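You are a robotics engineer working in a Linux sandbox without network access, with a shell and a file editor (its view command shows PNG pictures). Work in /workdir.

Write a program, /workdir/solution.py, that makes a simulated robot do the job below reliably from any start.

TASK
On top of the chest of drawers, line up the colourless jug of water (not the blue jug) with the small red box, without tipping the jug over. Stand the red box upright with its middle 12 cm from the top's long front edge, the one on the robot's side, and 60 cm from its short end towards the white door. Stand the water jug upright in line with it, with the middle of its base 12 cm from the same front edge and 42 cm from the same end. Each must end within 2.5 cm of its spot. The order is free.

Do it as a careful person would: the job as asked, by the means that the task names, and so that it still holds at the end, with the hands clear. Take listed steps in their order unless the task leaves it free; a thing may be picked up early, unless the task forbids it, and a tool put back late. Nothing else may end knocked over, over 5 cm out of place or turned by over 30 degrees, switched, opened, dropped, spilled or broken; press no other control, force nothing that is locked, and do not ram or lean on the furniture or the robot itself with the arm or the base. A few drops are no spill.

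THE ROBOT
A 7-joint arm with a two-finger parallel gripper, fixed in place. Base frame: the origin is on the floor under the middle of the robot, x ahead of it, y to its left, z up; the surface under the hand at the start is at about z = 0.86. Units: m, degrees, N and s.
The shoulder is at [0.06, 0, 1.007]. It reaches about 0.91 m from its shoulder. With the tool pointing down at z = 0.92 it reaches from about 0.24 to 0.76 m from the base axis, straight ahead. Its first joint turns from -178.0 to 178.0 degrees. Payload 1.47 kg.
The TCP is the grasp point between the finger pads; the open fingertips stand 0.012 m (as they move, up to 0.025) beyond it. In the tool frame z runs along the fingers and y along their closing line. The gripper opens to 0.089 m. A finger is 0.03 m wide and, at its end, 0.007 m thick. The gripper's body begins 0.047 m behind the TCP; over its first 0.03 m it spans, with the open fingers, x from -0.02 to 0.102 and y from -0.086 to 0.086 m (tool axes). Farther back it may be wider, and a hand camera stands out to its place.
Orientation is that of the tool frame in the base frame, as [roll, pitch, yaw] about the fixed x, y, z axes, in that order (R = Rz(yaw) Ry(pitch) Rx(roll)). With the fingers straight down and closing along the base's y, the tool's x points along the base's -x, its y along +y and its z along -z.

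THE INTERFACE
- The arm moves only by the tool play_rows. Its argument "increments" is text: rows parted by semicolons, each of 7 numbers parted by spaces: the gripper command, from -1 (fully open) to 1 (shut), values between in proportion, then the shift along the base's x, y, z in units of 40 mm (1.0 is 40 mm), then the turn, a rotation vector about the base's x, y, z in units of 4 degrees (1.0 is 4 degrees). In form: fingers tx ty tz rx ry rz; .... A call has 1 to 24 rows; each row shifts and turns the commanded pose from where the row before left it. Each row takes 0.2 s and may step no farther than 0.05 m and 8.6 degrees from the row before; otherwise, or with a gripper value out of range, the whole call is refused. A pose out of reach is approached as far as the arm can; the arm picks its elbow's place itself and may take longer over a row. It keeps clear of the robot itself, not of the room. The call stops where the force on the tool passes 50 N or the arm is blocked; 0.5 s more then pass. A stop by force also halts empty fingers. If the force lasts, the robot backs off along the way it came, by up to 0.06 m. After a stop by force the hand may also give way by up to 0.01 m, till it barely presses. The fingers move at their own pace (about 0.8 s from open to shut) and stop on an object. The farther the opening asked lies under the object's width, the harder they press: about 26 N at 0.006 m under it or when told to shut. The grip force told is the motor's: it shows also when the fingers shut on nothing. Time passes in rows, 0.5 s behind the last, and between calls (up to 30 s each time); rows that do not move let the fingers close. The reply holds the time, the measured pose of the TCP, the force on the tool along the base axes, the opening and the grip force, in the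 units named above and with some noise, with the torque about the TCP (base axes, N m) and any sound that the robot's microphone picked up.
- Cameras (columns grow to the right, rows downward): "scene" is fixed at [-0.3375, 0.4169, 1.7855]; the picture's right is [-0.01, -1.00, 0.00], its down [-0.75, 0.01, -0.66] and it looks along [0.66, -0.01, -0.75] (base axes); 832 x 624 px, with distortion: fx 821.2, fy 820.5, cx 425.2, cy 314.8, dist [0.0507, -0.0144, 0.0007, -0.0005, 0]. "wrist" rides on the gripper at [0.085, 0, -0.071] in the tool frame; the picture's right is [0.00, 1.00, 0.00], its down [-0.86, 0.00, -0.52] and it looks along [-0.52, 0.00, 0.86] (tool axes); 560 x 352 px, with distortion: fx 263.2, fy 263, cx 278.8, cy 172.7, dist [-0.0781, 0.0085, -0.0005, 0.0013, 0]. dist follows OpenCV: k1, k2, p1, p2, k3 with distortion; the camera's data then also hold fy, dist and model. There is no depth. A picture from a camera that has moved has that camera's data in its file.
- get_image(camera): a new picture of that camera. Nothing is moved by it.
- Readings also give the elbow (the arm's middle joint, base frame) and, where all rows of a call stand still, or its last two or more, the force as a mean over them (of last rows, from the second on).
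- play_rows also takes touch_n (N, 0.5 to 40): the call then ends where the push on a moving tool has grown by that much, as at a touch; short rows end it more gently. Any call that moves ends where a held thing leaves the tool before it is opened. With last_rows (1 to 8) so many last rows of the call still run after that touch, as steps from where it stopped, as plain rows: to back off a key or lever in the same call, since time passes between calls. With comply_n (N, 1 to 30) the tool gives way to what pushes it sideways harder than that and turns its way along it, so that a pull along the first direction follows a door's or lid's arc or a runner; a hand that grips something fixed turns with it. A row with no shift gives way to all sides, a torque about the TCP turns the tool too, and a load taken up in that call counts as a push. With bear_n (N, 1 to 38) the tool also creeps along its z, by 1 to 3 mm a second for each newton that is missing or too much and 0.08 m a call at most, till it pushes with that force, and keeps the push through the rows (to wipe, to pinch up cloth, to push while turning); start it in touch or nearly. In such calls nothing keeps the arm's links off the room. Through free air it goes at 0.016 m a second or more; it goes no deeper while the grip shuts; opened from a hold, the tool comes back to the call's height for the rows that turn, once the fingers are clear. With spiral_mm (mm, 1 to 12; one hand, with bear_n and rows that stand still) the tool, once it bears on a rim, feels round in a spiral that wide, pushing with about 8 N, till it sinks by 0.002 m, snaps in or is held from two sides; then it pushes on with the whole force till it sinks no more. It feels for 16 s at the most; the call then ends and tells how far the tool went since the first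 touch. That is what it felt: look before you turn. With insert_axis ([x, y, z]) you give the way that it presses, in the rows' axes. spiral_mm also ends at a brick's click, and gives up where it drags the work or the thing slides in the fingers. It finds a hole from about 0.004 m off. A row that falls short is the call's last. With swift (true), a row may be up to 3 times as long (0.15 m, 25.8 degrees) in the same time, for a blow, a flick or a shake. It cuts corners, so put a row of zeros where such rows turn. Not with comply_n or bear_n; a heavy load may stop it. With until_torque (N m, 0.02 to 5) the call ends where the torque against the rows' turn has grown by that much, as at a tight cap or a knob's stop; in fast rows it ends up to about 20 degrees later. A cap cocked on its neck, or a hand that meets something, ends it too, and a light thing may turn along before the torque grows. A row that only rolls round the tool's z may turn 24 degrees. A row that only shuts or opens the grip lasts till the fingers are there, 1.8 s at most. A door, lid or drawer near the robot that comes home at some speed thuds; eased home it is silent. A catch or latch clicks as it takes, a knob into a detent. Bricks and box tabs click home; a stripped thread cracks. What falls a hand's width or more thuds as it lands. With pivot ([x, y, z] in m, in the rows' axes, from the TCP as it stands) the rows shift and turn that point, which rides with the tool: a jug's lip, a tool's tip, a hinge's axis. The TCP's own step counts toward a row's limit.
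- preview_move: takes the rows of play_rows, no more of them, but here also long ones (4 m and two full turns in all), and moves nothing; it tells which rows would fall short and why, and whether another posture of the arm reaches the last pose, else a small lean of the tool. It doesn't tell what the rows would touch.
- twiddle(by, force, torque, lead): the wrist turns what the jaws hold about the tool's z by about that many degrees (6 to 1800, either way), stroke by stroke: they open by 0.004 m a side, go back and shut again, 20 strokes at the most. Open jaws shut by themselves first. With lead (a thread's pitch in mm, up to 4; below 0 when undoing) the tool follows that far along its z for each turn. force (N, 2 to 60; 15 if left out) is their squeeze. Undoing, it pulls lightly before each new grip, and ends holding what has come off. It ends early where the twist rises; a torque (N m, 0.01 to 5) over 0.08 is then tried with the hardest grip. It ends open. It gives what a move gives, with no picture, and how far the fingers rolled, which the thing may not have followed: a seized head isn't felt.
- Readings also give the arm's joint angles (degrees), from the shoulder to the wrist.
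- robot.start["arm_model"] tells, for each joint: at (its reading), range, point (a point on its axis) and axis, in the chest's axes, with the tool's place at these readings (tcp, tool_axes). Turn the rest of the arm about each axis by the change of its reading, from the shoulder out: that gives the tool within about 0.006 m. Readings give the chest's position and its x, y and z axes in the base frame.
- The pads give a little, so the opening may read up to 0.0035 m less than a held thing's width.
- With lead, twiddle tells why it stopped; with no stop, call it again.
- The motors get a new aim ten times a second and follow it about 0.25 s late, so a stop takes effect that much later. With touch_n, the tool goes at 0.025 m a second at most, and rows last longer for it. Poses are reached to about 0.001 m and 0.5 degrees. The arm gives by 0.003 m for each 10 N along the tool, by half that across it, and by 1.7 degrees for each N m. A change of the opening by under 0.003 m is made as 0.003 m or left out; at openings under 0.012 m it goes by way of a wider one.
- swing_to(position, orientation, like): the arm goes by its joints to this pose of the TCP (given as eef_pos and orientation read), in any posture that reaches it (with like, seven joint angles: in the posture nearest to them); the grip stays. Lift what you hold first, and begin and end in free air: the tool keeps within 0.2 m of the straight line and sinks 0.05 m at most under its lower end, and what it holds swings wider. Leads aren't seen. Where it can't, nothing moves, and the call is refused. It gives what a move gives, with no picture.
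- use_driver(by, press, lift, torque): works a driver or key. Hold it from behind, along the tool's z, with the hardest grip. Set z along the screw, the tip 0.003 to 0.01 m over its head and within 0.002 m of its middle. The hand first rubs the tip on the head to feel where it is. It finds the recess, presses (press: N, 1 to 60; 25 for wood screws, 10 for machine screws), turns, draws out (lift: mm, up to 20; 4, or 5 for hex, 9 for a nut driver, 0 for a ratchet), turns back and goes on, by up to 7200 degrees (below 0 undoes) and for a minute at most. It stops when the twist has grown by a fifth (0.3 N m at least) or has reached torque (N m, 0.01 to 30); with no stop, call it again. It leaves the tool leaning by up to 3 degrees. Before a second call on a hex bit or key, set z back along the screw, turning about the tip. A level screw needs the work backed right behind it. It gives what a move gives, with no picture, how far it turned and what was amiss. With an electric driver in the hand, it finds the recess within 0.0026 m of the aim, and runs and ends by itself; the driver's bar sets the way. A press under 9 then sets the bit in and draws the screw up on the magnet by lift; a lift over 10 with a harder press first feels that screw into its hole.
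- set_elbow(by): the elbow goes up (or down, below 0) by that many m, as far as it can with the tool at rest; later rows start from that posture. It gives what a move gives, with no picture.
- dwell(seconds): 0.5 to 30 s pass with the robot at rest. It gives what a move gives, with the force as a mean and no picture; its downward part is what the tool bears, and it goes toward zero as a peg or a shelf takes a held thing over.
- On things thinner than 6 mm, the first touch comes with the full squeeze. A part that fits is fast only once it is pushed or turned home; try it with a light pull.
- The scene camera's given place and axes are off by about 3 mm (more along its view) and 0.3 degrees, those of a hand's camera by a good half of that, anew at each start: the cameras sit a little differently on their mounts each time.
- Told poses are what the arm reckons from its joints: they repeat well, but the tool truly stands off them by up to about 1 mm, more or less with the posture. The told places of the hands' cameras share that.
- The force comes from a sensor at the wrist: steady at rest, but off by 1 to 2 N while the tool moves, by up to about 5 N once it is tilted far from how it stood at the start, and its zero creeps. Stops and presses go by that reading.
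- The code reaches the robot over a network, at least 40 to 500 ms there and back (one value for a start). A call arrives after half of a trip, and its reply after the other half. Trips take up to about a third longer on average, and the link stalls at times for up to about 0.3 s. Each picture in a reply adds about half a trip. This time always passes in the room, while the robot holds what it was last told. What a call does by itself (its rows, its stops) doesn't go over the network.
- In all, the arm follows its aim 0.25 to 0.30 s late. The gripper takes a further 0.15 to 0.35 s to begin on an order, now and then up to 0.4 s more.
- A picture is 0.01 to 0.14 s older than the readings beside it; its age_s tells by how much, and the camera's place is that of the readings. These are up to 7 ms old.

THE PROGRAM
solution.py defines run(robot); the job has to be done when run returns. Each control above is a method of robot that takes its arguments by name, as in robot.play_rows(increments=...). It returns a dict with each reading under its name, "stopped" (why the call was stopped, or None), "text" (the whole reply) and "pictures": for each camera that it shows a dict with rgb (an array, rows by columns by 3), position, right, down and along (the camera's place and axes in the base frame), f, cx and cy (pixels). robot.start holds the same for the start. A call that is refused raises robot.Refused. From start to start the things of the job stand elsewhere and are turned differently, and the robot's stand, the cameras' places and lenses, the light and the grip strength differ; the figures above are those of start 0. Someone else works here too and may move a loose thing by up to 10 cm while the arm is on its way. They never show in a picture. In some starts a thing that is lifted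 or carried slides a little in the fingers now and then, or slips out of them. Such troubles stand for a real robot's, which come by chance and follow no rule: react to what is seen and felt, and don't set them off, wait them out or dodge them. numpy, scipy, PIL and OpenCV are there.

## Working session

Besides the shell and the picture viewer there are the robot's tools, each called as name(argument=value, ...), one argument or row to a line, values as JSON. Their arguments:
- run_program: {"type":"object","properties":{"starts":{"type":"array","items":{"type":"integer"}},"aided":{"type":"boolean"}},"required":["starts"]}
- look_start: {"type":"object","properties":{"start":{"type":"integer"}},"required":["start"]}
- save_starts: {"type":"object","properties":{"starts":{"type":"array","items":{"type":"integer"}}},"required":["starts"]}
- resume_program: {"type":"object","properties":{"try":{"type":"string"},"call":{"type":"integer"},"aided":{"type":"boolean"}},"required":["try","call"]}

Start 0 reads:
t: 0.0
eef_pos: [0.4741, 0.2461, 1.1437]
orientation: [-180.0, 0.0, 180.0]
wrist_force: [0.0, 0.0, 0.0]
ft_torque: [0.0, 0.0, 0.0]
gripper_width: 0.0888
finger_force: 0.1
joint angles: [17.1, 2.9, 14.2, 84.5, -0.7, 92.6, -148.7]
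elbow: [0.1191, 0.032, 1.2971]
chest position: [-0.0, -0.0, 1.0069]
chest axes: [[1.0, -0.0002, 0.0], [0.0002, 1.0, 0.0], [0.0, 0.0, 1.0]]
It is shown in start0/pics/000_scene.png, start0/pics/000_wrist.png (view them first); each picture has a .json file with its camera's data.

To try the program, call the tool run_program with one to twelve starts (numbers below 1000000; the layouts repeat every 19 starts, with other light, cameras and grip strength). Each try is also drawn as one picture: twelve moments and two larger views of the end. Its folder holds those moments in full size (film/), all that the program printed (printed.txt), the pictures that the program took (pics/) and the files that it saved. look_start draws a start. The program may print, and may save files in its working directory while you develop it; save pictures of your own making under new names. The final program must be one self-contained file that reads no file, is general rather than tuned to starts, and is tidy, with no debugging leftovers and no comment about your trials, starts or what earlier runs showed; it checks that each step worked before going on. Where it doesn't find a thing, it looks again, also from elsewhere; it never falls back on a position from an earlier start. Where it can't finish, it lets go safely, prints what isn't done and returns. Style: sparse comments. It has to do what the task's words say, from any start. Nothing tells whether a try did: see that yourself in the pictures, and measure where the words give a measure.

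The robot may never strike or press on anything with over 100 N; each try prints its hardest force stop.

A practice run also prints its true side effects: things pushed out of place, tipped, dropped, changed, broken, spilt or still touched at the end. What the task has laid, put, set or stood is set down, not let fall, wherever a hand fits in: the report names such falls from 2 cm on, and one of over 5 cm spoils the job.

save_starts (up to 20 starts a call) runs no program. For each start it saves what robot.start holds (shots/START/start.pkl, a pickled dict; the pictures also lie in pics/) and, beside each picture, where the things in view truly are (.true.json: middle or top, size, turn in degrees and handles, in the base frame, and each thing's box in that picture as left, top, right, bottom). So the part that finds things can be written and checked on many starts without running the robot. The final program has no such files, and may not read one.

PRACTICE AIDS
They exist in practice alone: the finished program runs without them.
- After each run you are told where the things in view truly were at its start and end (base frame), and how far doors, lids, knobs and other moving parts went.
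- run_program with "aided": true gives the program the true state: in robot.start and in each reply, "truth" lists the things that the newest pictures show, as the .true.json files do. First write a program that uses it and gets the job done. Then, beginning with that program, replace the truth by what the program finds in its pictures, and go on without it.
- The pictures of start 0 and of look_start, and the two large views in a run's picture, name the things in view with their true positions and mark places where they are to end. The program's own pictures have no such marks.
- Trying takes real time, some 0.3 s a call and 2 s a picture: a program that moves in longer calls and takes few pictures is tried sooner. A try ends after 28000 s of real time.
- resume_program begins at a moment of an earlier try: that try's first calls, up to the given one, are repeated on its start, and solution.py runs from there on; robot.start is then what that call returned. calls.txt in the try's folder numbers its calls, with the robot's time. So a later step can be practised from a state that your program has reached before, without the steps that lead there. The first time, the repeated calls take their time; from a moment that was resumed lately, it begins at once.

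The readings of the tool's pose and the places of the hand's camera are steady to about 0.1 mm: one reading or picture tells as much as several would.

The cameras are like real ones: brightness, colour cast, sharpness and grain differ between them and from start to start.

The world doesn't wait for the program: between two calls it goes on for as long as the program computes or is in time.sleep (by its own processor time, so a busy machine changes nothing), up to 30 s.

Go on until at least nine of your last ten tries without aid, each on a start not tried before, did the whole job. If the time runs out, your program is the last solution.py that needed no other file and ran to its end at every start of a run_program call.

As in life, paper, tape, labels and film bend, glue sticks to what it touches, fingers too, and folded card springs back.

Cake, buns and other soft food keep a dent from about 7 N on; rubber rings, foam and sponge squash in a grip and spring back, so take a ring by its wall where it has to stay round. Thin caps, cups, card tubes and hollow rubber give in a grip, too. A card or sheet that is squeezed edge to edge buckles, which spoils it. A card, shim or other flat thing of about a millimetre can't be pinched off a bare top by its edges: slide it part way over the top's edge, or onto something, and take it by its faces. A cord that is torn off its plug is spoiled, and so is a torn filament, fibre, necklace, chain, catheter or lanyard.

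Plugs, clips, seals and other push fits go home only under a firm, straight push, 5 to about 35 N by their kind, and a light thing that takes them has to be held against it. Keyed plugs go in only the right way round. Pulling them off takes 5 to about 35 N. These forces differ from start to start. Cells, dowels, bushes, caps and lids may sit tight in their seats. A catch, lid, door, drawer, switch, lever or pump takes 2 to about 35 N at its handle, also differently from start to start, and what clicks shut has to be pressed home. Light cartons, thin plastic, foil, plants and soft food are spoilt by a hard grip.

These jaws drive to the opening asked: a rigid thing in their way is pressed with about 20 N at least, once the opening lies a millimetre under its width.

```bash
cd /workdir; ls -laR . | head -50; cat start0/pics/*.json; nproc; free -g; python3 -c "import cv2, scipy, numpy; print(cv2.__version__, scipy.__version__, numpy.__version__)"; pip list 2>/dev/null | head -60
```

```text
.:
total 16
drwxr-xr-x  4 agent agent 4096 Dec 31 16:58 .
drwxr-xr-x 22 root  root  4096 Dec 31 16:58 ..
drwxr-xr-x  2 agent agent 4096 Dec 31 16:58 pics
drwxr-xr-x  3 agent agent 4096 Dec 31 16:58 start0

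./pics:
total 8
drwxr-xr-x 2 agent agent 4096 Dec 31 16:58 .
drwxr-xr-x 4 agent agent 4096 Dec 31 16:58 ..

./start0:
total 12
drwxr-xr-x 3 agent agent 4096 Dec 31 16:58 .
drwxr-xr-x 4 agent agent 4096 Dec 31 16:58 ..
drwxr-xr-x 2 agent agent 4096 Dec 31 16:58 pics

./start0/pics:
total 960
drwxr-xr-x 2 agent agent   4096 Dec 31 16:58 .
drwxr-xr-x 3 agent agent   4096 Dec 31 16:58 ..
-rw-r--r-- 1 agent agent    276 Jan  1  1970 000_scene.json
-rw-r--r-- 1 agent agent 746380 Jan  1  1970 000_scene.png
-rw-r--r-- 1 agent agent    274 Jan  1  1970 000_wrist.json
-rw-r--r-- 1 agent agent 215330 Jan  1  1970 000_wrist.png
{"position": [-0.3375, 0.4169, 1.7855], "right": [-0.0082, -1.0, 0.0], "down": [-0.7531, 0.0062, -0.6578], "along": [0.6578, -0.0054, -0.7532], "f": 821.2, "cx": 425.2, "cy": 314.8, "fy": 820.5, "dist": [0.0507, -0.0144, 0.0007, -0.0005, 0], "model": "radial", "age_s": 0.105}{"position": [0.3891, 0.2457, 1.2148], "right": [0.0006, 1.0, 0.0005], "down": [0.8551, -0.0008, 0.5186], "along": [0.5186, 0.0002, -0.8551], "f": 263.2, "cx": 278.8, "cy": 172.7, "fy": 263.0, "dist": [-0.0781, 0.0085, -0.0005, 0.0013, 0], "model": "radial", "age_s": 0.036}2
               total        used        free      shared  buff/cache   available
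Mem:               3           0           3           0           0           3
Swap:              0           0           0
4.12.0 1.16.1 2.3.5
```

View /workdir/start0/pics/000_scene.png

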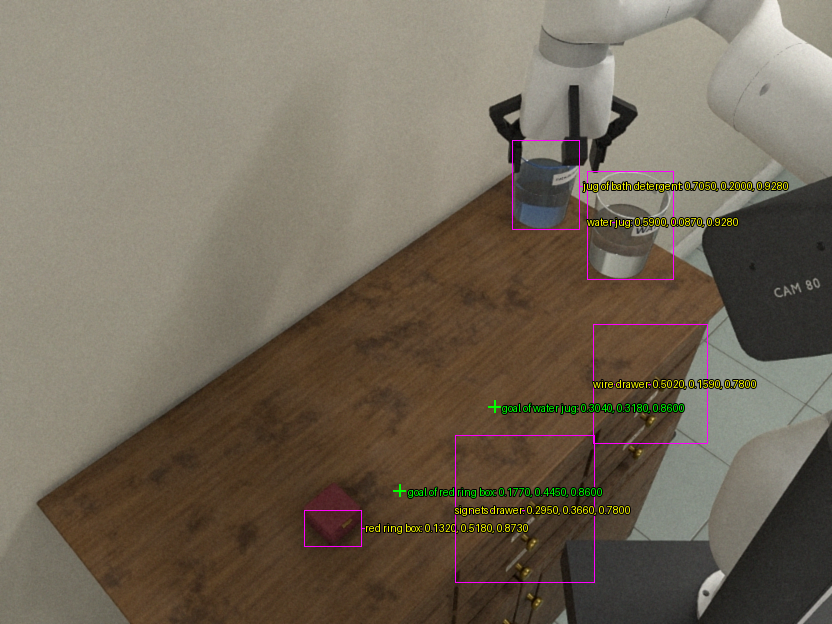

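View /workdir/start0/pics/000_wrist.png

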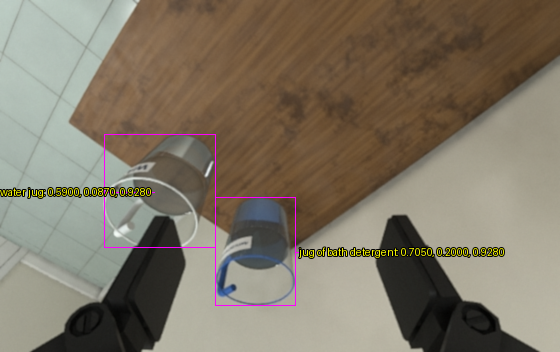

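save_starts(
  starts=[0,1,2,3,4,5,6,7,8,9,10,11,12,13,14,15,16,17,18],
)

```text
shots/0: start.pkl, pics/000_scene.true.json, pics/000_wrist.true.json
shots/1: start.pkl, pics/000_scene.true.json, pics/000_wrist.true.json
shots/2: start.pkl, pics/000_scene.true.json, pics/000_wrist.true.json
shots/3: start.pkl, pics/000_scene.true.json, pics/000_wrist.true.json
shots/4: start.pkl, pics/000_scene.true.json, pics/000_wrist.true.json
shots/5: start.pkl, pics/000_scene.true.json, pics/000_wrist.true.json
shots/6: start.pkl, pics/000_scene.true.json, pics/000_wrist.true.json
shots/7: start.pkl, pics/000_scene.true.json, pics/000_wrist.true.json
shots/8: start.pkl, pics/000_scene.true.json, pics/000_wrist.true.json
shots/9: start.pkl, pics/000_scene.true.json, pics/000_wrist.true.json
shots/10: start.pkl, pics/000_scene.true.json, pics/000_wrist.true.json
shots/11: start.pkl, pics/000_scene.true.json, pics/000_wrist.true.json
shots/12: start.pkl, pics/000_scene.true.json, pics/000_wrist.true.json
shots/13: start.pkl, pics/000_scene.true.json, pics/000_wrist.true.json
shots/14: start.pkl, pics/000_scene.true.json, pics/000_wrist.true.json
shots/15: start.pkl, pics/000_scene.true.json, pics/000_wrist.true.json
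shots/16: start.pkl, pics/000_scene.true.json, pics/000_wrist.true.json
shots/17: start.pkl, pics/000_scene.true.json, pics/000_wrist.true.json
shots/18: start.pkl, pics/000_scene.true.json, pics/000_wrist.true.json
```

```bash
cd /workdir; ls shots/0 shots/0/pics; cat shots/0/pics/000_scene.true.json; echo; cat shots/0/pics/000_wrist.true.json; python3 -c "
import pickle
d=pickle.load(open('shots/0/start.pkl','rb'))
for k,v in d.items():
    if k=='pictures':
        for c,p in v.items():
            print(c,{a:(b if a!='rgb' else b.shape) for a,b in p.items()})
    else: print(k,v)
"
```

```text
shots/0:
pics
start.pkl

shots/0/pics:
000_scene.json
000_scene.png
000_scene.true.json
000_wrist.json
000_wrist.png
000_wrist.true.json
{"time_s": 0.0, "things": [{"name": "red ring box", "centre": [0.132, 0.518, 0.873], "size": [0.05, 0.05, 0.026], "yaw": 45.0, "tilt": 0, "foot_top_z": [0.86, 0.886], "box": [304, 510, 361, 546]}, {"name": "stock chest top", "top": [0.297, 0.368, 0.86], "size": [0.26, 0.84], "yaw": 45.0}, {"name": "water jug", "centre": [0.59, 0.087, 0.928], "size": [0.144, 0.101, 0.135], "yaw": -55.0, "tilt": 0, "foot_top_z": [0.86, 0.995], "box": [587, 171, 673, 279]}, {"name": "jug of bath detergent", "centre": [0.705, 0.2, 0.928], "size": [0.144, 0.101, 0.135], "yaw": -45.0, "tilt": 0, "foot_top_z": [0.86, 0.995], "box": [512, 140, 579, 229]}, {"name": "wire drawer", "centre": [0.502, 0.159, 0.78], "handles": [[0.39, 0.046, 0.783]], "moves": "slides", "axis": [-0.71, -0.71, 0.0], "now": 0.0, "shut_open": [0.0, 0.26], "box": [593, 324, 707, 443]}, {"name": "signets drawer", "centre": [0.295, 0.366, 0.78], "handles": [[0.183, 0.253, 0.783]], "moves": "slides", "axis": [-0.71, -0.71, 0.0], "now": 0.0, "shut_open": [0.0, 0.26], "box": [455, 435, 594, 582]}]}
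{"time_s": 0.0, "things": [{"name": "red ring box", "centre": [0.132, 0.518, 0.873], "size": [0.05, 0.05, 0.026], "yaw": 45.0, "tilt": 0, "foot_top_z": [0.86, 0.886]}, {"name": "stock chest top", "top": [0.297, 0.368, 0.86], "size": [0.26, 0.84], "yaw": 45.0}, {"name": "water jug", "centre": [0.59, 0.087, 0.928], "size": [0.144, 0.101, 0.135], "yaw": -55.0, "tilt": 0, "foot_top_z": [0.86, 0.995], "box": [104, 134, 215, 247]}, {"name": "jug of bath detergent", "centre": [0.705, 0.2, 0.928], "size": [0.144, 0.101, 0.135], "yaw": -45.0, "tilt": 0, "foot_top_z": [0.86, 0.995], "box": [215, 197, 295, 305]}, {"name": "wire drawer", "centre": [0.502, 0.159, 0.78], "handles": [[0.39, 0.046, 0.783]], "moves": "slides", "axis": [-0.71, -0.71, 0.0], "now": 0.0, "shut_open": [0.0, 0.26]}, {"name": "signets drawer", "centre": [0.295, 0.366, 0.78], "handles": [[0.183, 0.253, 0.783]], "moves": "slides", "axis": [-0.71, -0.71, 0.0], "now": 0.0, "shut_open": [0.0, 0.26]}]}stopped None
text t: 0.0
eef_pos: [0.4741, 0.2461, 1.1437]
orientation: [-180.0, 0.0, 180.0]
wrist_force: [0.0, 0.0, 0.0]
ft_torque: [0.0, 0.0, 0.0]
gripper_width: 0.0888
finger_force: 0.1
joint angles: [17.1, 2.9, 14.2, 84.5, -0.7, 92.6, -148.7]
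elbow: [0.1191, 0.032, 1.2971]
chest position: [-0.0, -0.0, 1.0069]
chest axes: [[1.0, -0.0002, 0.0], [0.0002, 1.0, 0.0], [0.0, 0.0, 1.0]]
t 0.0
eef_pos [0.4741, 0.2461, 1.1437]
orientation [-180.0, 0.0, 180.0]
wrist_force [0.0, 0.0, 0.0]
ft_torque [0.0, 0.0, 0.0]
gripper_width 0.0888
finger_force 0.1
joint angles [17.1, 2.9, 14.2, 84.5, -0.7, 92.6, -148.7]
elbow [0.1191, 0.032, 1.2971]
chest position [-0.0, -0.0, 1.0069]
chest axes [[1.0, -0.0002, 0.0], [0.0002, 1.0, 0.0], [0.0, 0.0, 1.0]]
scene {'position': array([-0.3375,  0.4169,  1.7855]), 'right': array([-0.0082, -1.    ,  0.    ]), 'down': array([-0.7531,  0.0062, -0.6578]), 'along': array([ 0.6578, -0.0054, -0.7532]), 'f': 821.2, 'cx': 425.2, 'cy': 314.8, 'fy': 820.5, 'dist': array([ 0.0507, -0.0144,  0.0007, -0.0005,  0.    ]), 'model': 'radial', 'age_s': 0.105, 'rgb': (624, 832, 3)}
wrist {'position': array([0.3891, 0.2457, 1.2148]), 'right': array([6.e-04, 1.e+00, 5.e-04]), 'down': array([ 8.551e-01, -8.000e-04,  5.186e-01]), 'along': array([ 5.186e-01,  2.000e-04, -8.551e-01]), 'f': 263.2, 'cx': 278.8, 'cy': 172.7, 'fy': 263.0, 'dist': array([-0.0781,  0.0085, -0.0005,  0.0013,  0.    ]), 'model': 'radial', 'age_s': 0.036, 'rgb': (352, 560, 3)}
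arm_model {'at': [17.14, 2.92, 14.17, 84.53, -0.72, 92.6, -148.75], 'range': [[-175.0, 175.0], [-116.0, 118.0], [-175.0, 175.0], [-3.0, 181.0], [-175.0, 175.0], [-95.0, 178.0], [-175.0, 175.0]], 'point': [[0.06, 0.0, 0.0], [0.06, 0.0, 0.0], [0.0742, 0.0044, 0.2926], [0.119, 0.0317, 0.29], [0.4089, 0.2066, 0.3832], [0.4089, 0.2066, 0.3832], [0.474, 0.246, 0.2863]], 'axis': [[0.0, 0.0, 1.0], [-0.2948, 0.9556, 0.0], [0.0486, 0.015, 0.9987], [-0.5195, 0.8544, 0.0125], [0.8539, 0.5185, 0.0461], [-0.519, 0.8548, -0.0001], [0.0006, 0.0002, -1.0]], 'slides': [False, False, False, False, False, False, False], 'tcp': [0.474, 0.2461, 0.1365], 'tool_axes': [[-1.0, -0.0003, -0.0006], [-0.0003, 1.0, 0.0002], [0.0006, 0.0002, -1.0]]}
```

```bash
cd /workdir; mkdir -p dev; cat > dev/mont.py <<'E'
import pickle,cv2,numpy as np
for name,ids in (('a',range(0,6)),('b',range(6,12)),('c',range(12,19))):
    ims=[]
    for i in ids:
        d=pickle.load(open(f'shots/{i}/start.pkl','rb'))
        s=d['pictures']['scene']['rgb'][:,:,::-1].copy()
        s=cv2.resize(s,(624,468),interpolation=cv2.INTER_AREA)
        cv2.putText(s,str(i),(10,30),0,1,(0,255,255),2)
        ims.append(s)
    while len(ims)%3: ims.append(np.zeros_like(ims[0]))
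    cv2.imwrite(f'dev/m_{name}.png',np.vstack([np.hstack(ims[k:k+3]) for k in range(0,len(ims),3)]))
ims=[]
for i in range(19):
    d=pickle.load(open(f'shots/{i}/start.pkl','rb'))
    s=d['pictures']['wrist']['rgb'][:,:,::-1].copy()
    s=cv2.resize(s,(448,282),interpolation=cv2.INTER_AREA)
    cv2.putText(s,str(i),(10,30),0,1,(0,255,255),2)
    ims.append(s)
ims.append(np.zeros_like(ims[0]))
cv2.imwrite(f'dev/m_w.png',np.vstack([np.hstack(ims[k:k+4]) for k in range(0,len(ims),4)]))
E
python3 dev/mont.py
```

```text
(no output)
```

View /workdir/dev/m_a.png

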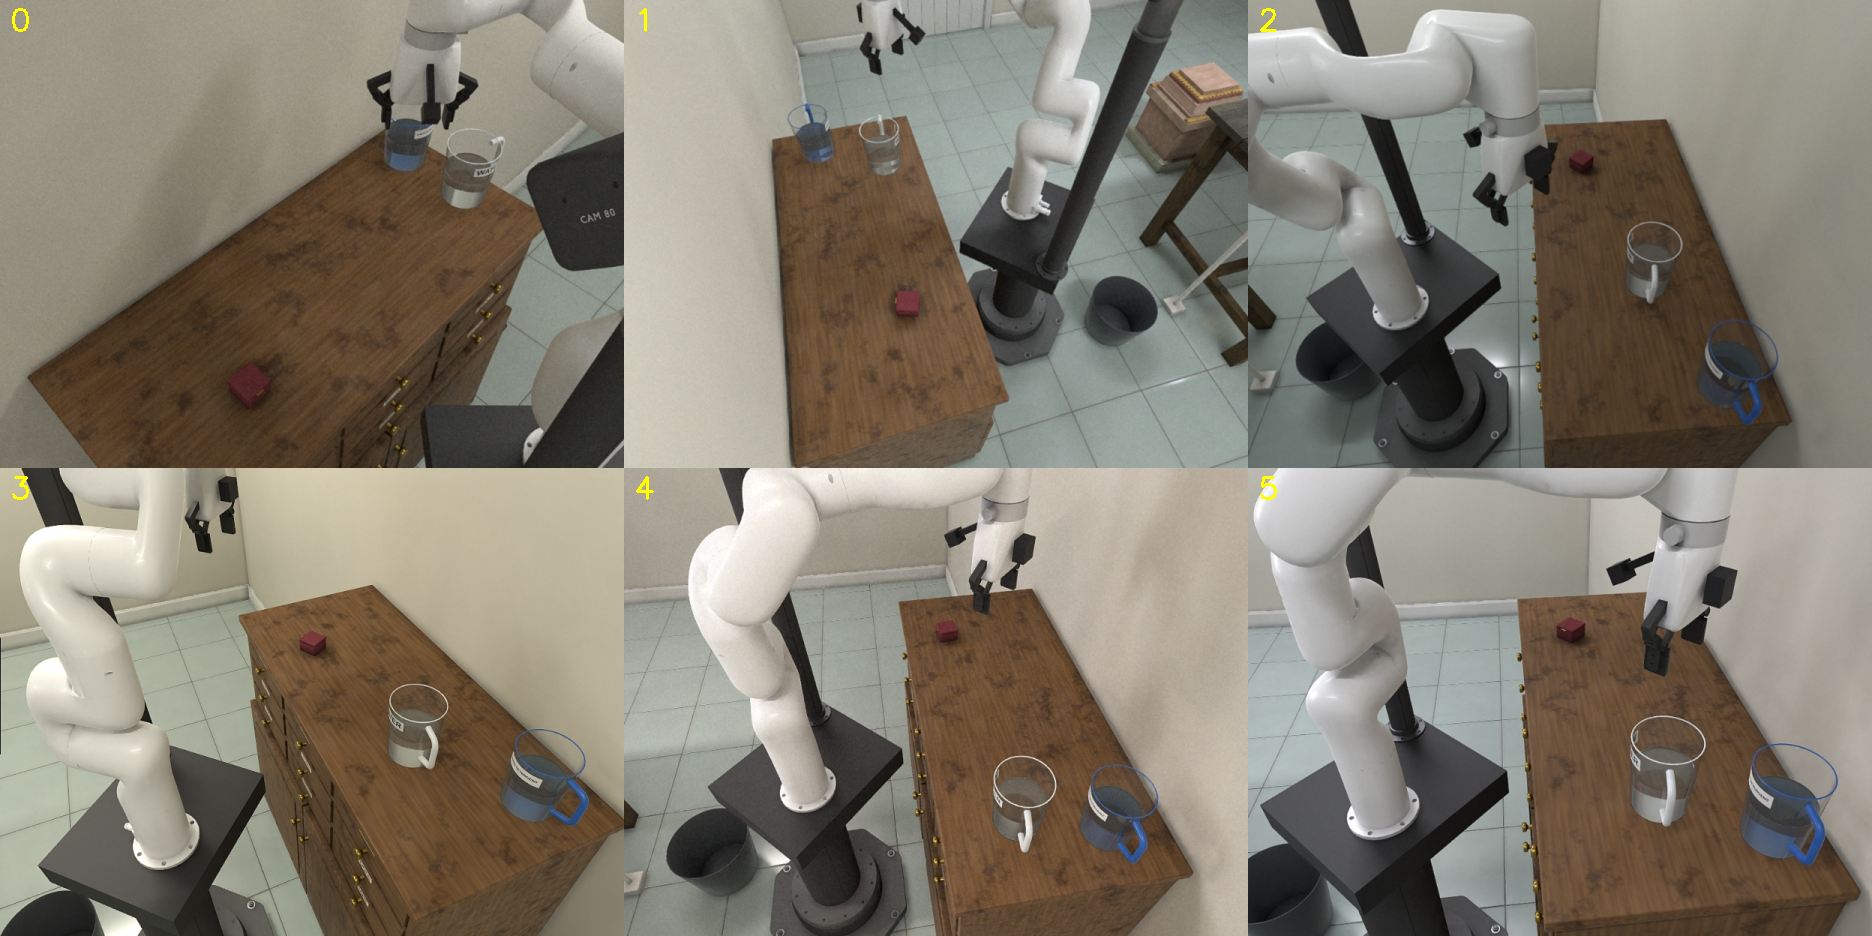

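View /workdir/dev/m_b.png

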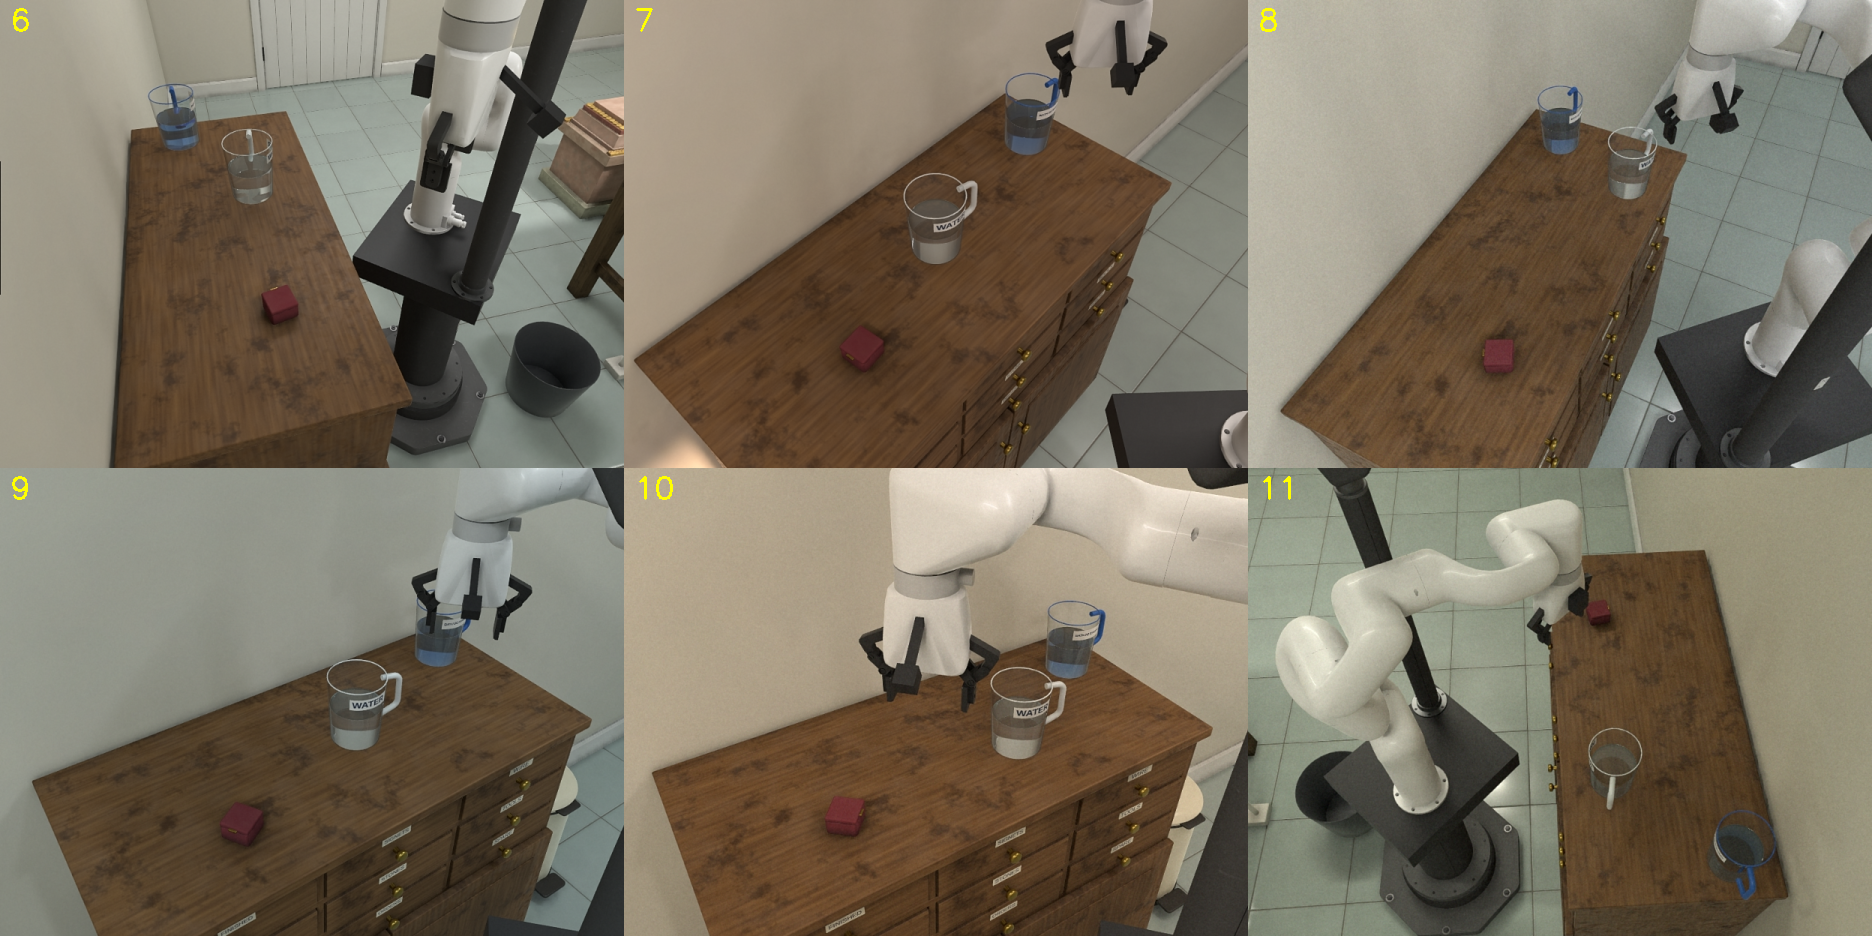

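View /workdir/dev/m_c.png

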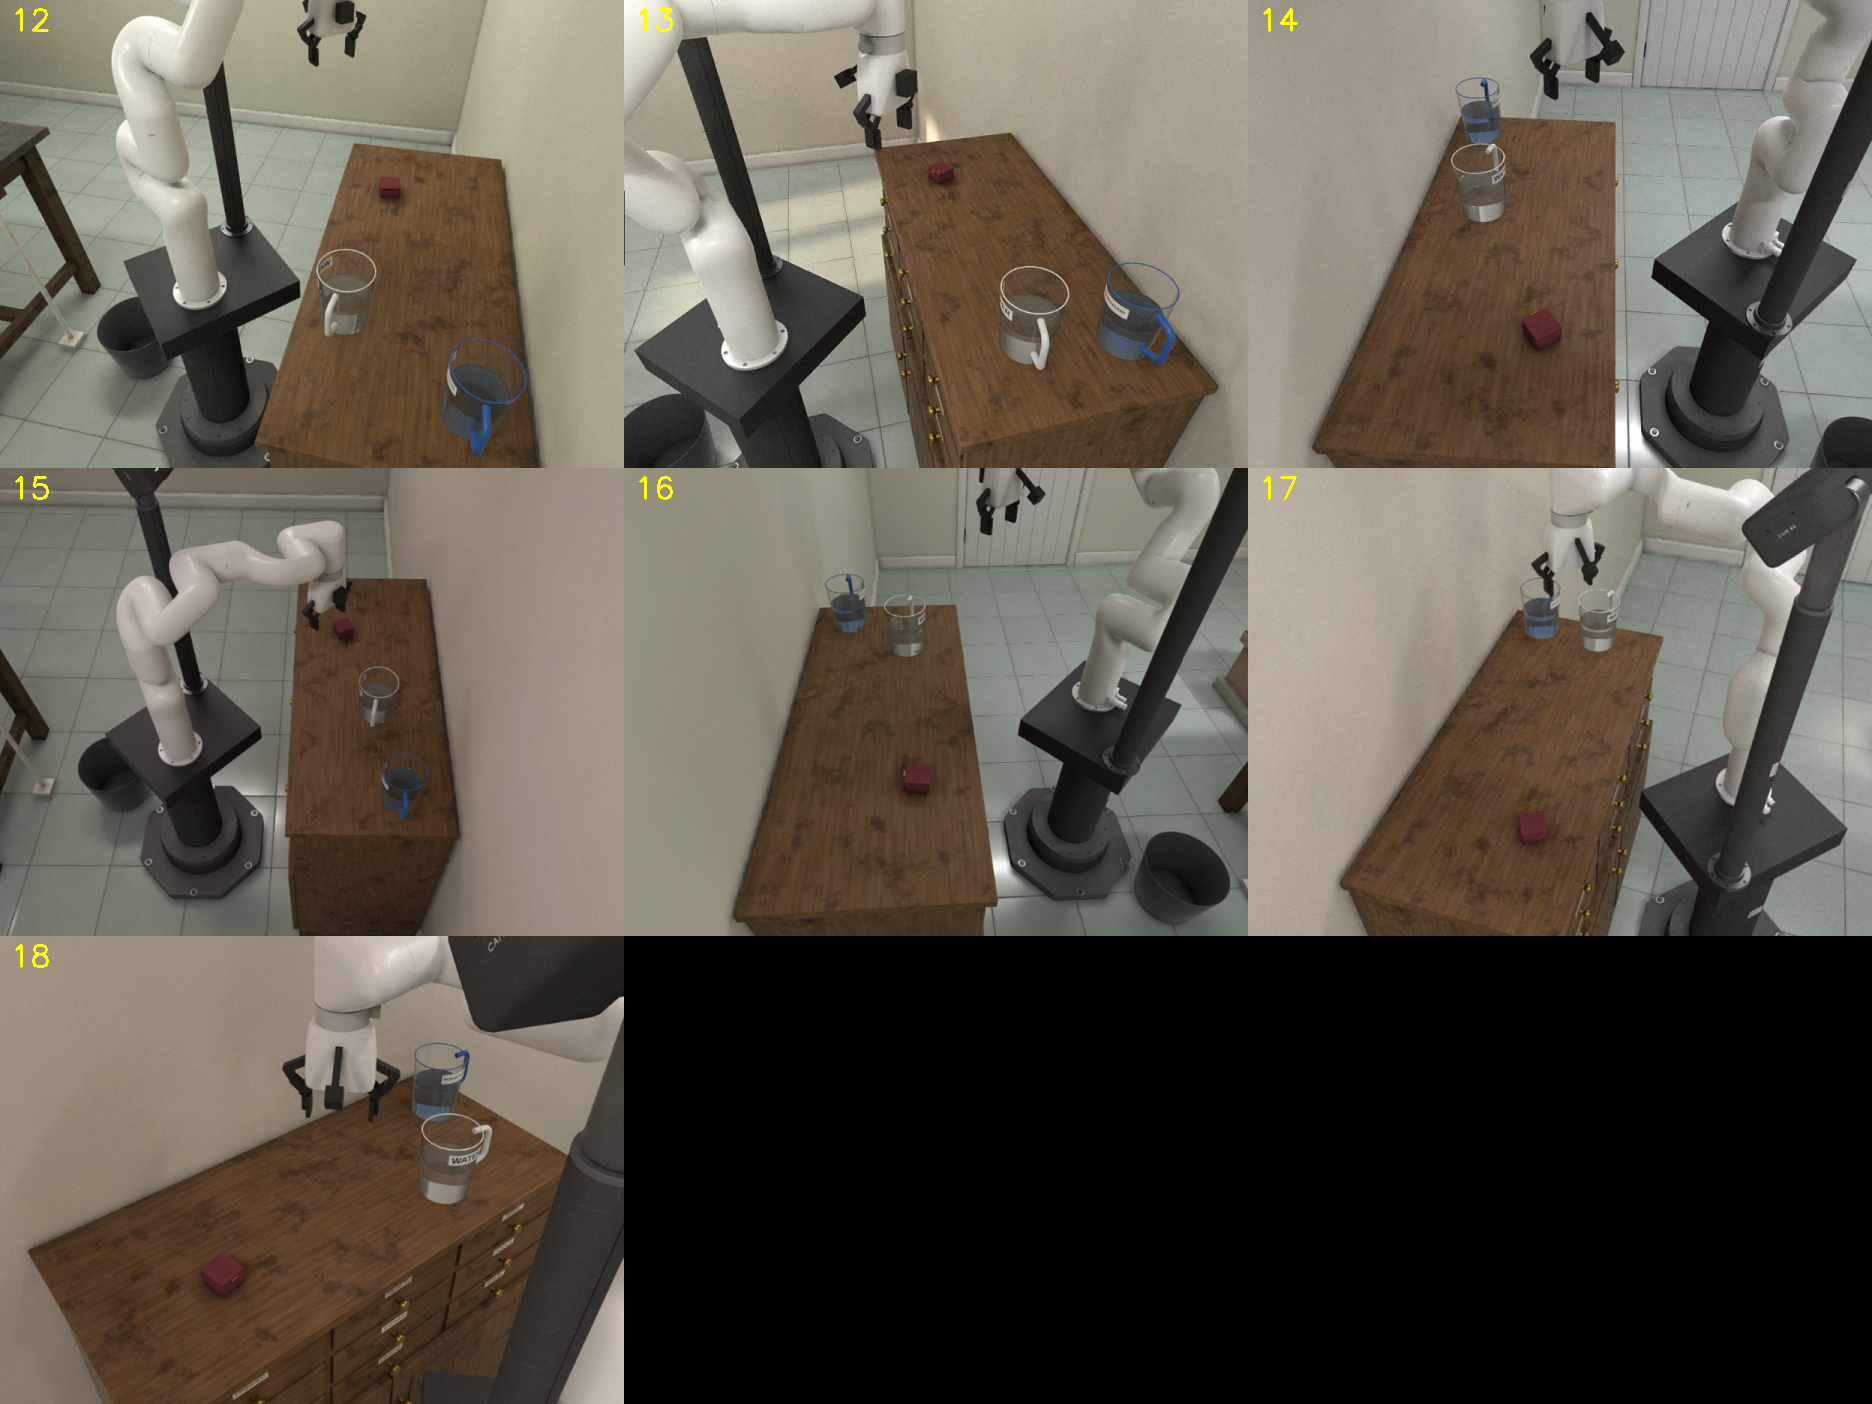

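View /workdir/dev/m_w.png

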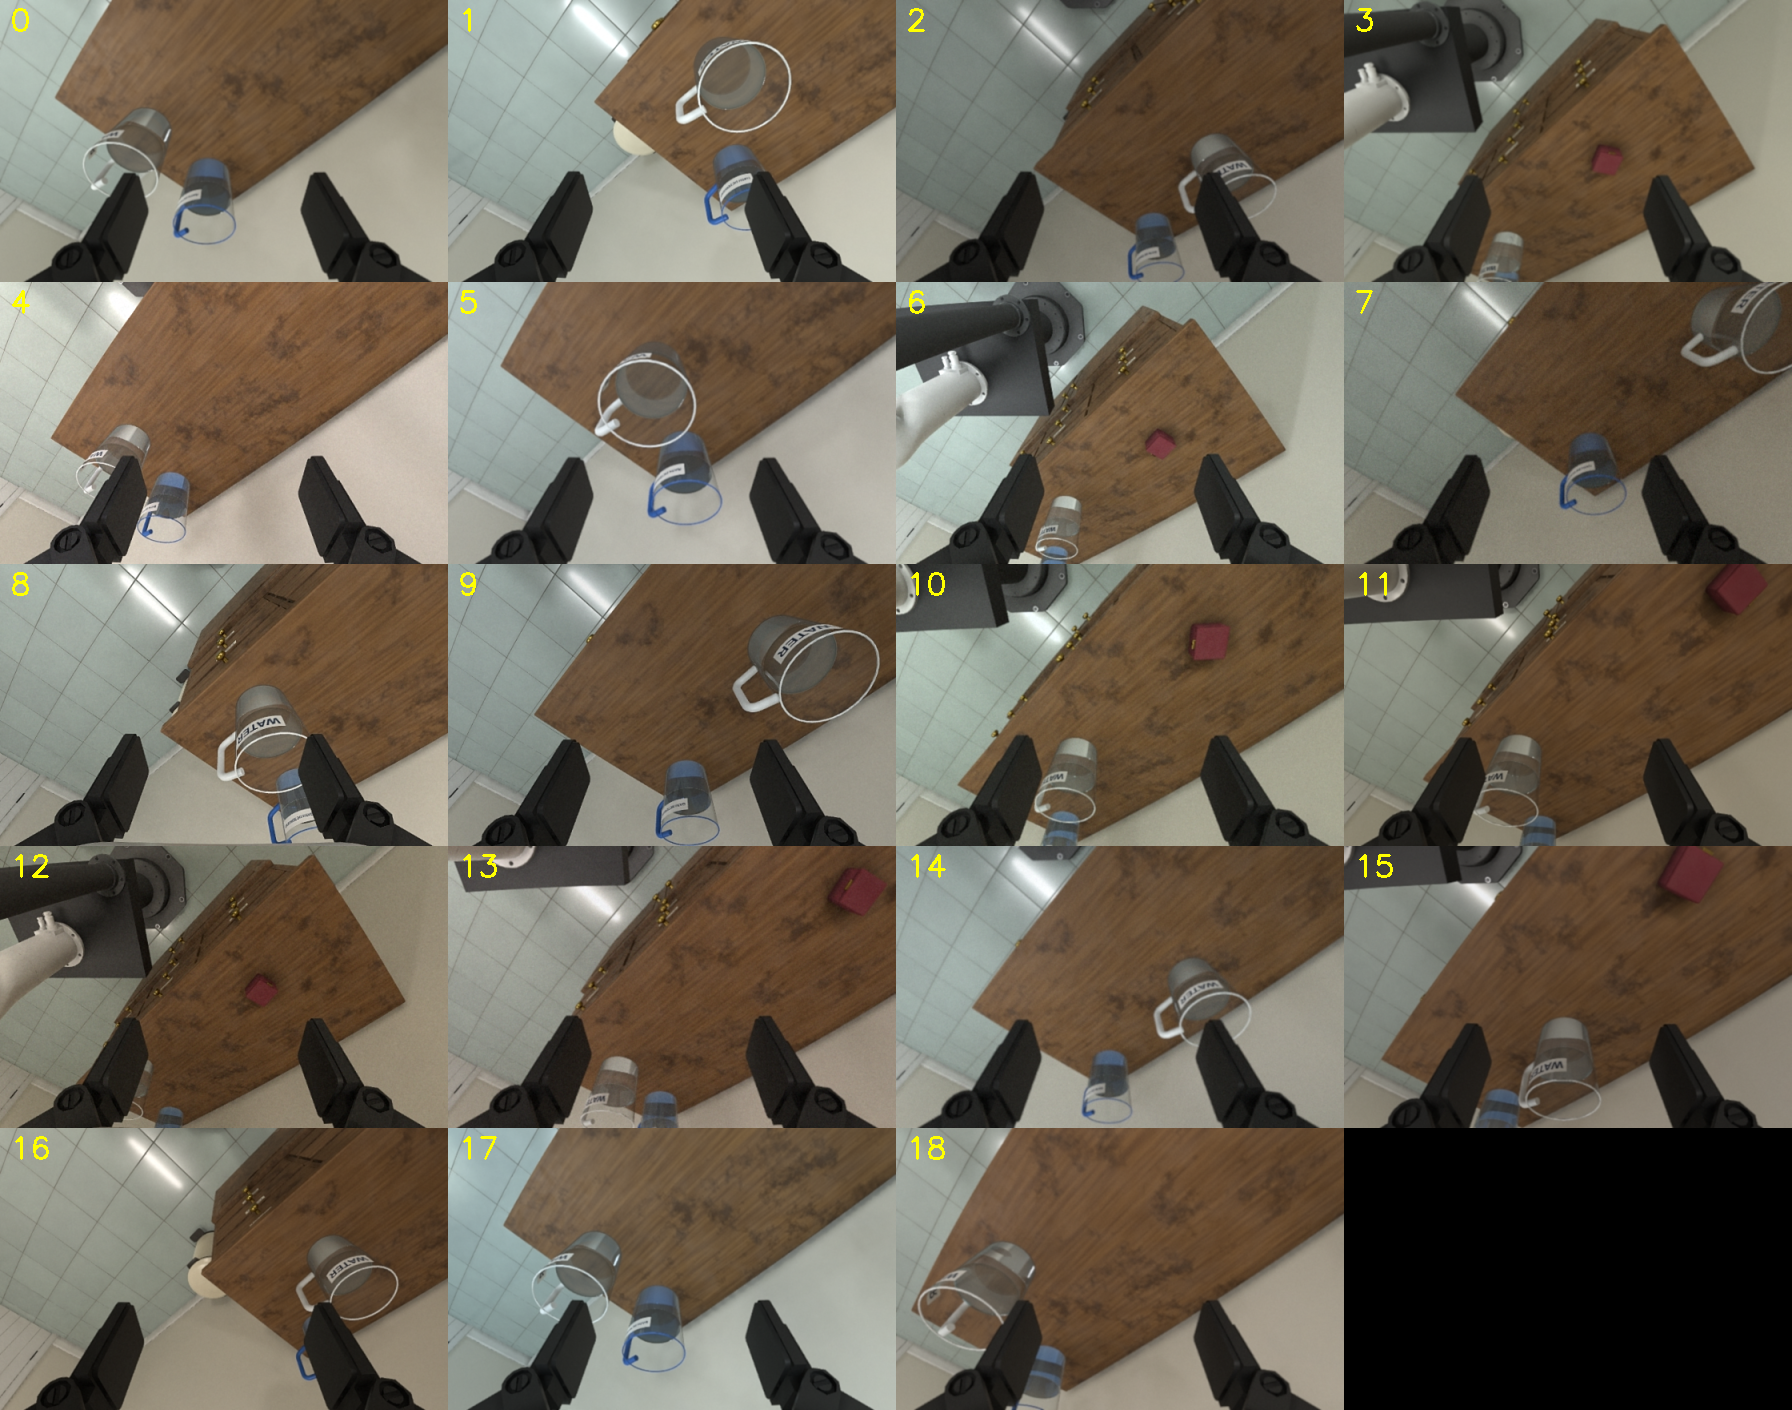

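```bash
cd /workdir; python3 -c "
import pickle,json
for i in range(19):
    d=pickle.load(open(f'shots/{i}/start.pkl','rb'))
    T={}
    for c in ('scene','wrist'):
        for t in json.load(open(f'shots/{i}/pics/000_{c}.true.json'))['things']: T[t['name']]=t
    print(i,d['eef_pos'],d['orientation'],d['chest position'],d['pictures']['scene']['position'],d['pictures']['scene']['along'])
    for n,t in T.items():
        if 'drawer' in n: continue
        print('    ',n,t.get('centre',t.get('top')),t.get('size'),t.get('yaw'),t.get('tilt'))
"
```

```text
0 [0.4741, 0.2461, 1.1437] [-180.0, 0.0, 180.0] [-0.0, -0.0, 1.0069] [-0.3375  0.4169  1.7855] [ 0.6578 -0.0054 -0.7532]
     red ring box [0.132, 0.518, 0.873] [0.05, 0.05, 0.026] 45.0 0
     stock chest top [0.297, 0.368, 0.86] [0.26, 0.84] 45.0 None
     water jug [0.59, 0.087, 0.928] [0.144, 0.101, 0.135] -55.0 0
     jug of bath detergent [0.705, 0.2, 0.928] [0.144, 0.101, 0.135] -45.0 0
1 [0.457, 0.0729, 1.1492] [180.0, 0.0, -180.0] [-0.0001, 0.0, 1.0069] [-0.1252  0.8388  1.7308] [ 0.2802 -0.5035 -0.8173]
     red ring box [0.146, 0.513, 0.873] [0.05, 0.05, 0.026] -154.0 0
     stock chest top [0.297, 0.368, 0.86] [0.26, 0.84] 45.0 None
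     water jug [0.46, 0.14, 0.928] [0.144, 0.101, 0.135] -55.0 0
     jug of bath detergent [0.662, 0.195, 0.928] [0.144, 0.101, 0.135] -45.0 0
2 [0.3399, 0.1581, 1.1432] [-179.9, 0.1, 180.0] [0.0001, 0.0001, 1.007] [ 0.7421 -0.2003  1.6431] [-0.4374  0.5171 -0.7357]
     red ring box [0.143, 0.567, 0.873] [0.05, 0.05, 0.026] 0.0 0
     stock chest top [0.332, 0.403, 0.86] [0.26, 0.84] 45.0 None
     water jug [0.51, 0.333, 0.928] [0.144, 0.101, 0.135] -55.0 0
3 [-0.0278, 0.4621, 1.1586] [179.8, 0.0, 180.0] [0.0001, -0.0001, 1.0071] [ 0.532  -0.377   1.5813] [-0.2675  0.6863 -0.6764]
     red ring box [0.151, 0.546, 0.873] [0.05, 0.05, 0.026] -15.0 0
     stock chest top [0.332, 0.403, 0.86] [0.26, 0.84] 45.0 None
     water jug [0.475, 0.273, 0.928] [0.144, 0.101, 0.135] -55.0 0
     red ring box lid [0.151, 0.546, 0.89] None None None
4 [0.3128, 0.3502, 1.1765] [-180.0, 0.0, 179.9] [0.0001, -0.0001, 1.0071] [ 0.6509 -0.292   1.6374] [-0.3976  0.5617 -0.7255]
     red ring box [0.081, 0.529, 0.873] [0.05, 0.05, 0.026] 53.0 0
     stock chest top [0.297, 0.368, 0.86] [0.26, 0.84] 45.0 None
     water jug [0.526, 0.123, 0.928] [0.144, 0.101, 0.135] -55.0 0
     red ring box lid [0.081, 0.529, 0.89] None None None
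5 [0.4679, 0.2577, 1.126] [179.9, 0.1, 179.8] [-0.0001, -0.0, 1.007] [ 0.7252 -0.2982  1.4899] [-0.4895  0.6175 -0.6157]
     red ring box [0.061, 0.553, 0.873] [0.05, 0.05, 0.026] 90.0 0
     stock chest top [0.262, 0.403, 0.86] [0.26, 0.84] 45.0 None
     water jug [0.5, 0.216, 0.928] [0.144, 0.101, 0.135] -55.0 0
     jug of bath detergent [0.664, 0.268, 0.928] [0.144, 0.101, 0.135] -45.0 0
6 [-0.0513, 0.4163, 1.1885] [-180.0, 0.0, 180.0] [0.0001, -0.0001, 1.0069] [-0.1715  0.9423  1.5337] [ 0.3686 -0.6371 -0.677 ]
     red ring box [0.159, 0.511, 0.873] [0.05, 0.05, 0.026] 146.0 0
     stock chest top [0.332, 0.332, 0.86] [0.26, 0.84] 45.0 None
     water jug [0.413, 0.244, 0.928] [0.144, 0.101, 0.135] -55.0 0
     red ring box lid [0.159, 0.511, 0.89] None None None
7 [0.4663, 0.2597, 1.1622] [180.0, 0.0, -180.0] [0.0, -0.0003, 1.0069] [-0.3171  0.5239  1.7521] [ 0.6368 -0.0225 -0.7707]
     red ring box [0.189, 0.631, 0.873] [0.05, 0.05, 0.026] -39.0 0
     stock chest top [0.332, 0.474, 0.86] [0.26, 0.84] 45.0 None
     water jug [0.416, 0.493, 0.928] [0.144, 0.101, 0.135] -55.0 0
     jug of bath detergent [0.694, 0.297, 0.928] [0.144, 0.101, 0.135] -45.0 0
8 [0.3817, 0.0879, 1.0959] [180.0, 0.0, 180.0] [0.0001, 0.0001, 1.0069] [-0.3083  0.5781  1.753 ] [ 0.6029 -0.2098 -0.7697]
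     red ring box [0.161, 0.548, 0.873] [0.05, 0.05, 0.026] -109.0 0
     stock chest top [0.332, 0.403, 0.86] [0.26, 0.84] 45.0 None
     water jug [0.504, 0.138, 0.928] [0.144, 0.101, 0.135] -55.0 0
     jug of bath detergent [0.704, 0.237, 0.928] [0.144, 0.101, 0.135] -45.0 0
9 [0.406, 0.3066, 1.1183] [180.0, 0.0, 180.0] [0.0001, 0.0001, 1.007] [-0.4579  0.3579  1.6174] [ 0.7754  0.1521 -0.6129]
     red ring box [0.156, 0.607, 0.873] [0.05, 0.05, 0.026] -13.0 0
     stock chest top [0.332, 0.474, 0.86] [0.26, 0.84] 45.0 None
     water jug [0.425, 0.454, 0.928] [0.144, 0.101, 0.135] -55.0 0
     jug of bath detergent [0.721, 0.325, 0.928] [0.144, 0.101, 0.135] -45.0 0
10 [0.1539, 0.4853, 1.1369] [-180.0, 0.0, 180.0] [-0.0001, 0.0001, 1.0071] [-0.4692  0.3203  1.5956] [ 0.784   0.1848 -0.5926]
     red ring box [0.159, 0.624, 0.873] [0.05, 0.05, 0.026] 94.0 0
     stock chest top [0.332, 0.474, 0.86] [0.26, 0.84] 45.0 None
     water jug [0.422, 0.374, 0.928] [0.144, 0.101, 0.135] -55.0 0
     red ring box lid [0.159, 0.623, 0.89] None None None
11 [0.1759, 0.3588, 1.1157] [180.0, 0.1, -180.0] [0.0, 0.0001, 1.007] [ 0.6976 -0.2149  2.0911] [-0.3422  0.3911 -0.8544]
     red ring box [0.096, 0.586, 0.873] [0.05, 0.05, 0.026] -125.0 0
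     stock chest top [0.297, 0.438, 0.86] [0.26, 0.84] 45.0 None
     water jug [0.415, 0.247, 0.928] [0.144, 0.101, 0.135] -55.0 0
     red ring box lid [0.096, 0.586, 0.89] None None None
12 [-0.0412, 0.4355, 1.1838] [179.9, 0.0, -179.9] [0.0, 0.0001, 1.0069] [ 0.8524 -0.1594  1.5892] [-0.631   0.3939 -0.6683]
     red ring box [0.116, 0.516, 0.873] [0.05, 0.05, 0.026] -33.0 0
     stock chest top [0.297, 0.368, 0.86] [0.26, 0.84] 45.0 None
     water jug [0.4, 0.17, 0.928] [0.144, 0.101, 0.135] -55.0 0
     red ring box lid [0.116, 0.516, 0.89] None None None
13 [0.2021, 0.3054, 1.1197] [180.0, 0.0, 180.0] [0.0, 0.0001, 1.007] [ 0.704  -0.3427  1.5174] [-0.4068  0.6708 -0.6201]
     red ring box [0.151, 0.576, 0.873] [0.05, 0.05, 0.026] 69.0 0
     stock chest top [0.332, 0.403, 0.86] [0.26, 0.84] 45.0 None
     water jug [0.568, 0.167, 0.928] [0.144, 0.101, 0.135] -55.0 0
     red ring box lid [0.151, 0.576, 0.89] None None None
14 [0.3144, 0.3397, 1.1555] [-180.0, 0.0, 179.8] [-0.0, -0.0001, 1.0071] [-0.3171  0.9016  1.5683] [ 0.5488 -0.4772 -0.6863]
     red ring box [0.097, 0.595, 0.873] [0.05, 0.05, 0.026] 172.0 0
     stock chest top [0.297, 0.438, 0.86] [0.26, 0.84] 45.0 None
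     water jug [0.445, 0.465, 0.928] [0.144, 0.101, 0.135] -55.0 0
     red ring box lid [0.097, 0.595, 0.89] None None None
     jug of bath detergent [0.698, 0.302, 0.928] [0.144, 0.101, 0.135] -45.0 0
15 [0.2136, 0.44, 1.0882] [180.0, 0.0, -179.9] [0.0001, 0.0001, 1.007] [ 1.0539 -0.403   2.2928] [-0.4303  0.4165 -0.8008]
     red ring box [0.142, 0.584, 0.873] [0.05, 0.05, 0.026] -22.0 0
     stock chest top [0.297, 0.438, 0.86] [0.26, 0.84] 45.0 None
     water jug [0.429, 0.416, 0.928] [0.144, 0.101, 0.135] -55.0 0
     red ring box lid [0.141, 0.584, 0.89] None None None
16 [0.3822, 0.0872, 1.1731] [179.9, 0.1, -179.9] [-0.0001, -0.0, 1.0071] [-0.2337  0.9762  1.6   ] [ 0.4799 -0.5354 -0.695 ]
     red ring box [0.159, 0.611, 0.873] [0.05, 0.05, 0.026] -141.0 0
     stock chest top [0.332, 0.474, 0.86] [0.26, 0.84] 45.0 None
     water jug [0.511, 0.286, 0.928] [0.144, 0.101, 0.135] -55.0 0
17 [0.4747, 0.2444, 1.1396] [-180.0, 0.0, 180.0] [-0.0, -0.0001, 1.0072] [-0.589   0.8045  1.903 ] [ 0.6485 -0.3338 -0.6841]
     red ring box [0.096, 0.523, 0.873] [0.05, 0.05, 0.026] 162.0 0
     stock chest top [0.297, 0.368, 0.86] [0.26, 0.84] 45.0 None
     water jug [0.582, 0.09, 0.928] [0.144, 0.101, 0.135] -55.0 0
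     jug of bath detergent [0.704, 0.201, 0.928] [0.144, 0.101, 0.135] -45.0 0
18 [0.3751, 0.3801, 1.0908] [180.0, 0.0, -180.0] [-0.0001, 0.0001, 1.007] [-0.4169  0.3085  1.6492] [ 0.7528  0.0985 -0.6508]
     red ring box [0.204, 0.543, 0.873] [0.05, 0.05, 0.026] 56.0 0
     stock chest top [0.368, 0.368, 0.86] [0.26, 0.84] 45.0 None
     water jug [0.48, 0.178, 0.928] [0.144, 0.101, 0.135] -55.0 0
     red ring box lid [0.204, 0.543, 0.89] None None None
     jug of bath detergent [0.734, 0.196, 0.928] [0.144, 0.101, 0.135] -45.0 0
```

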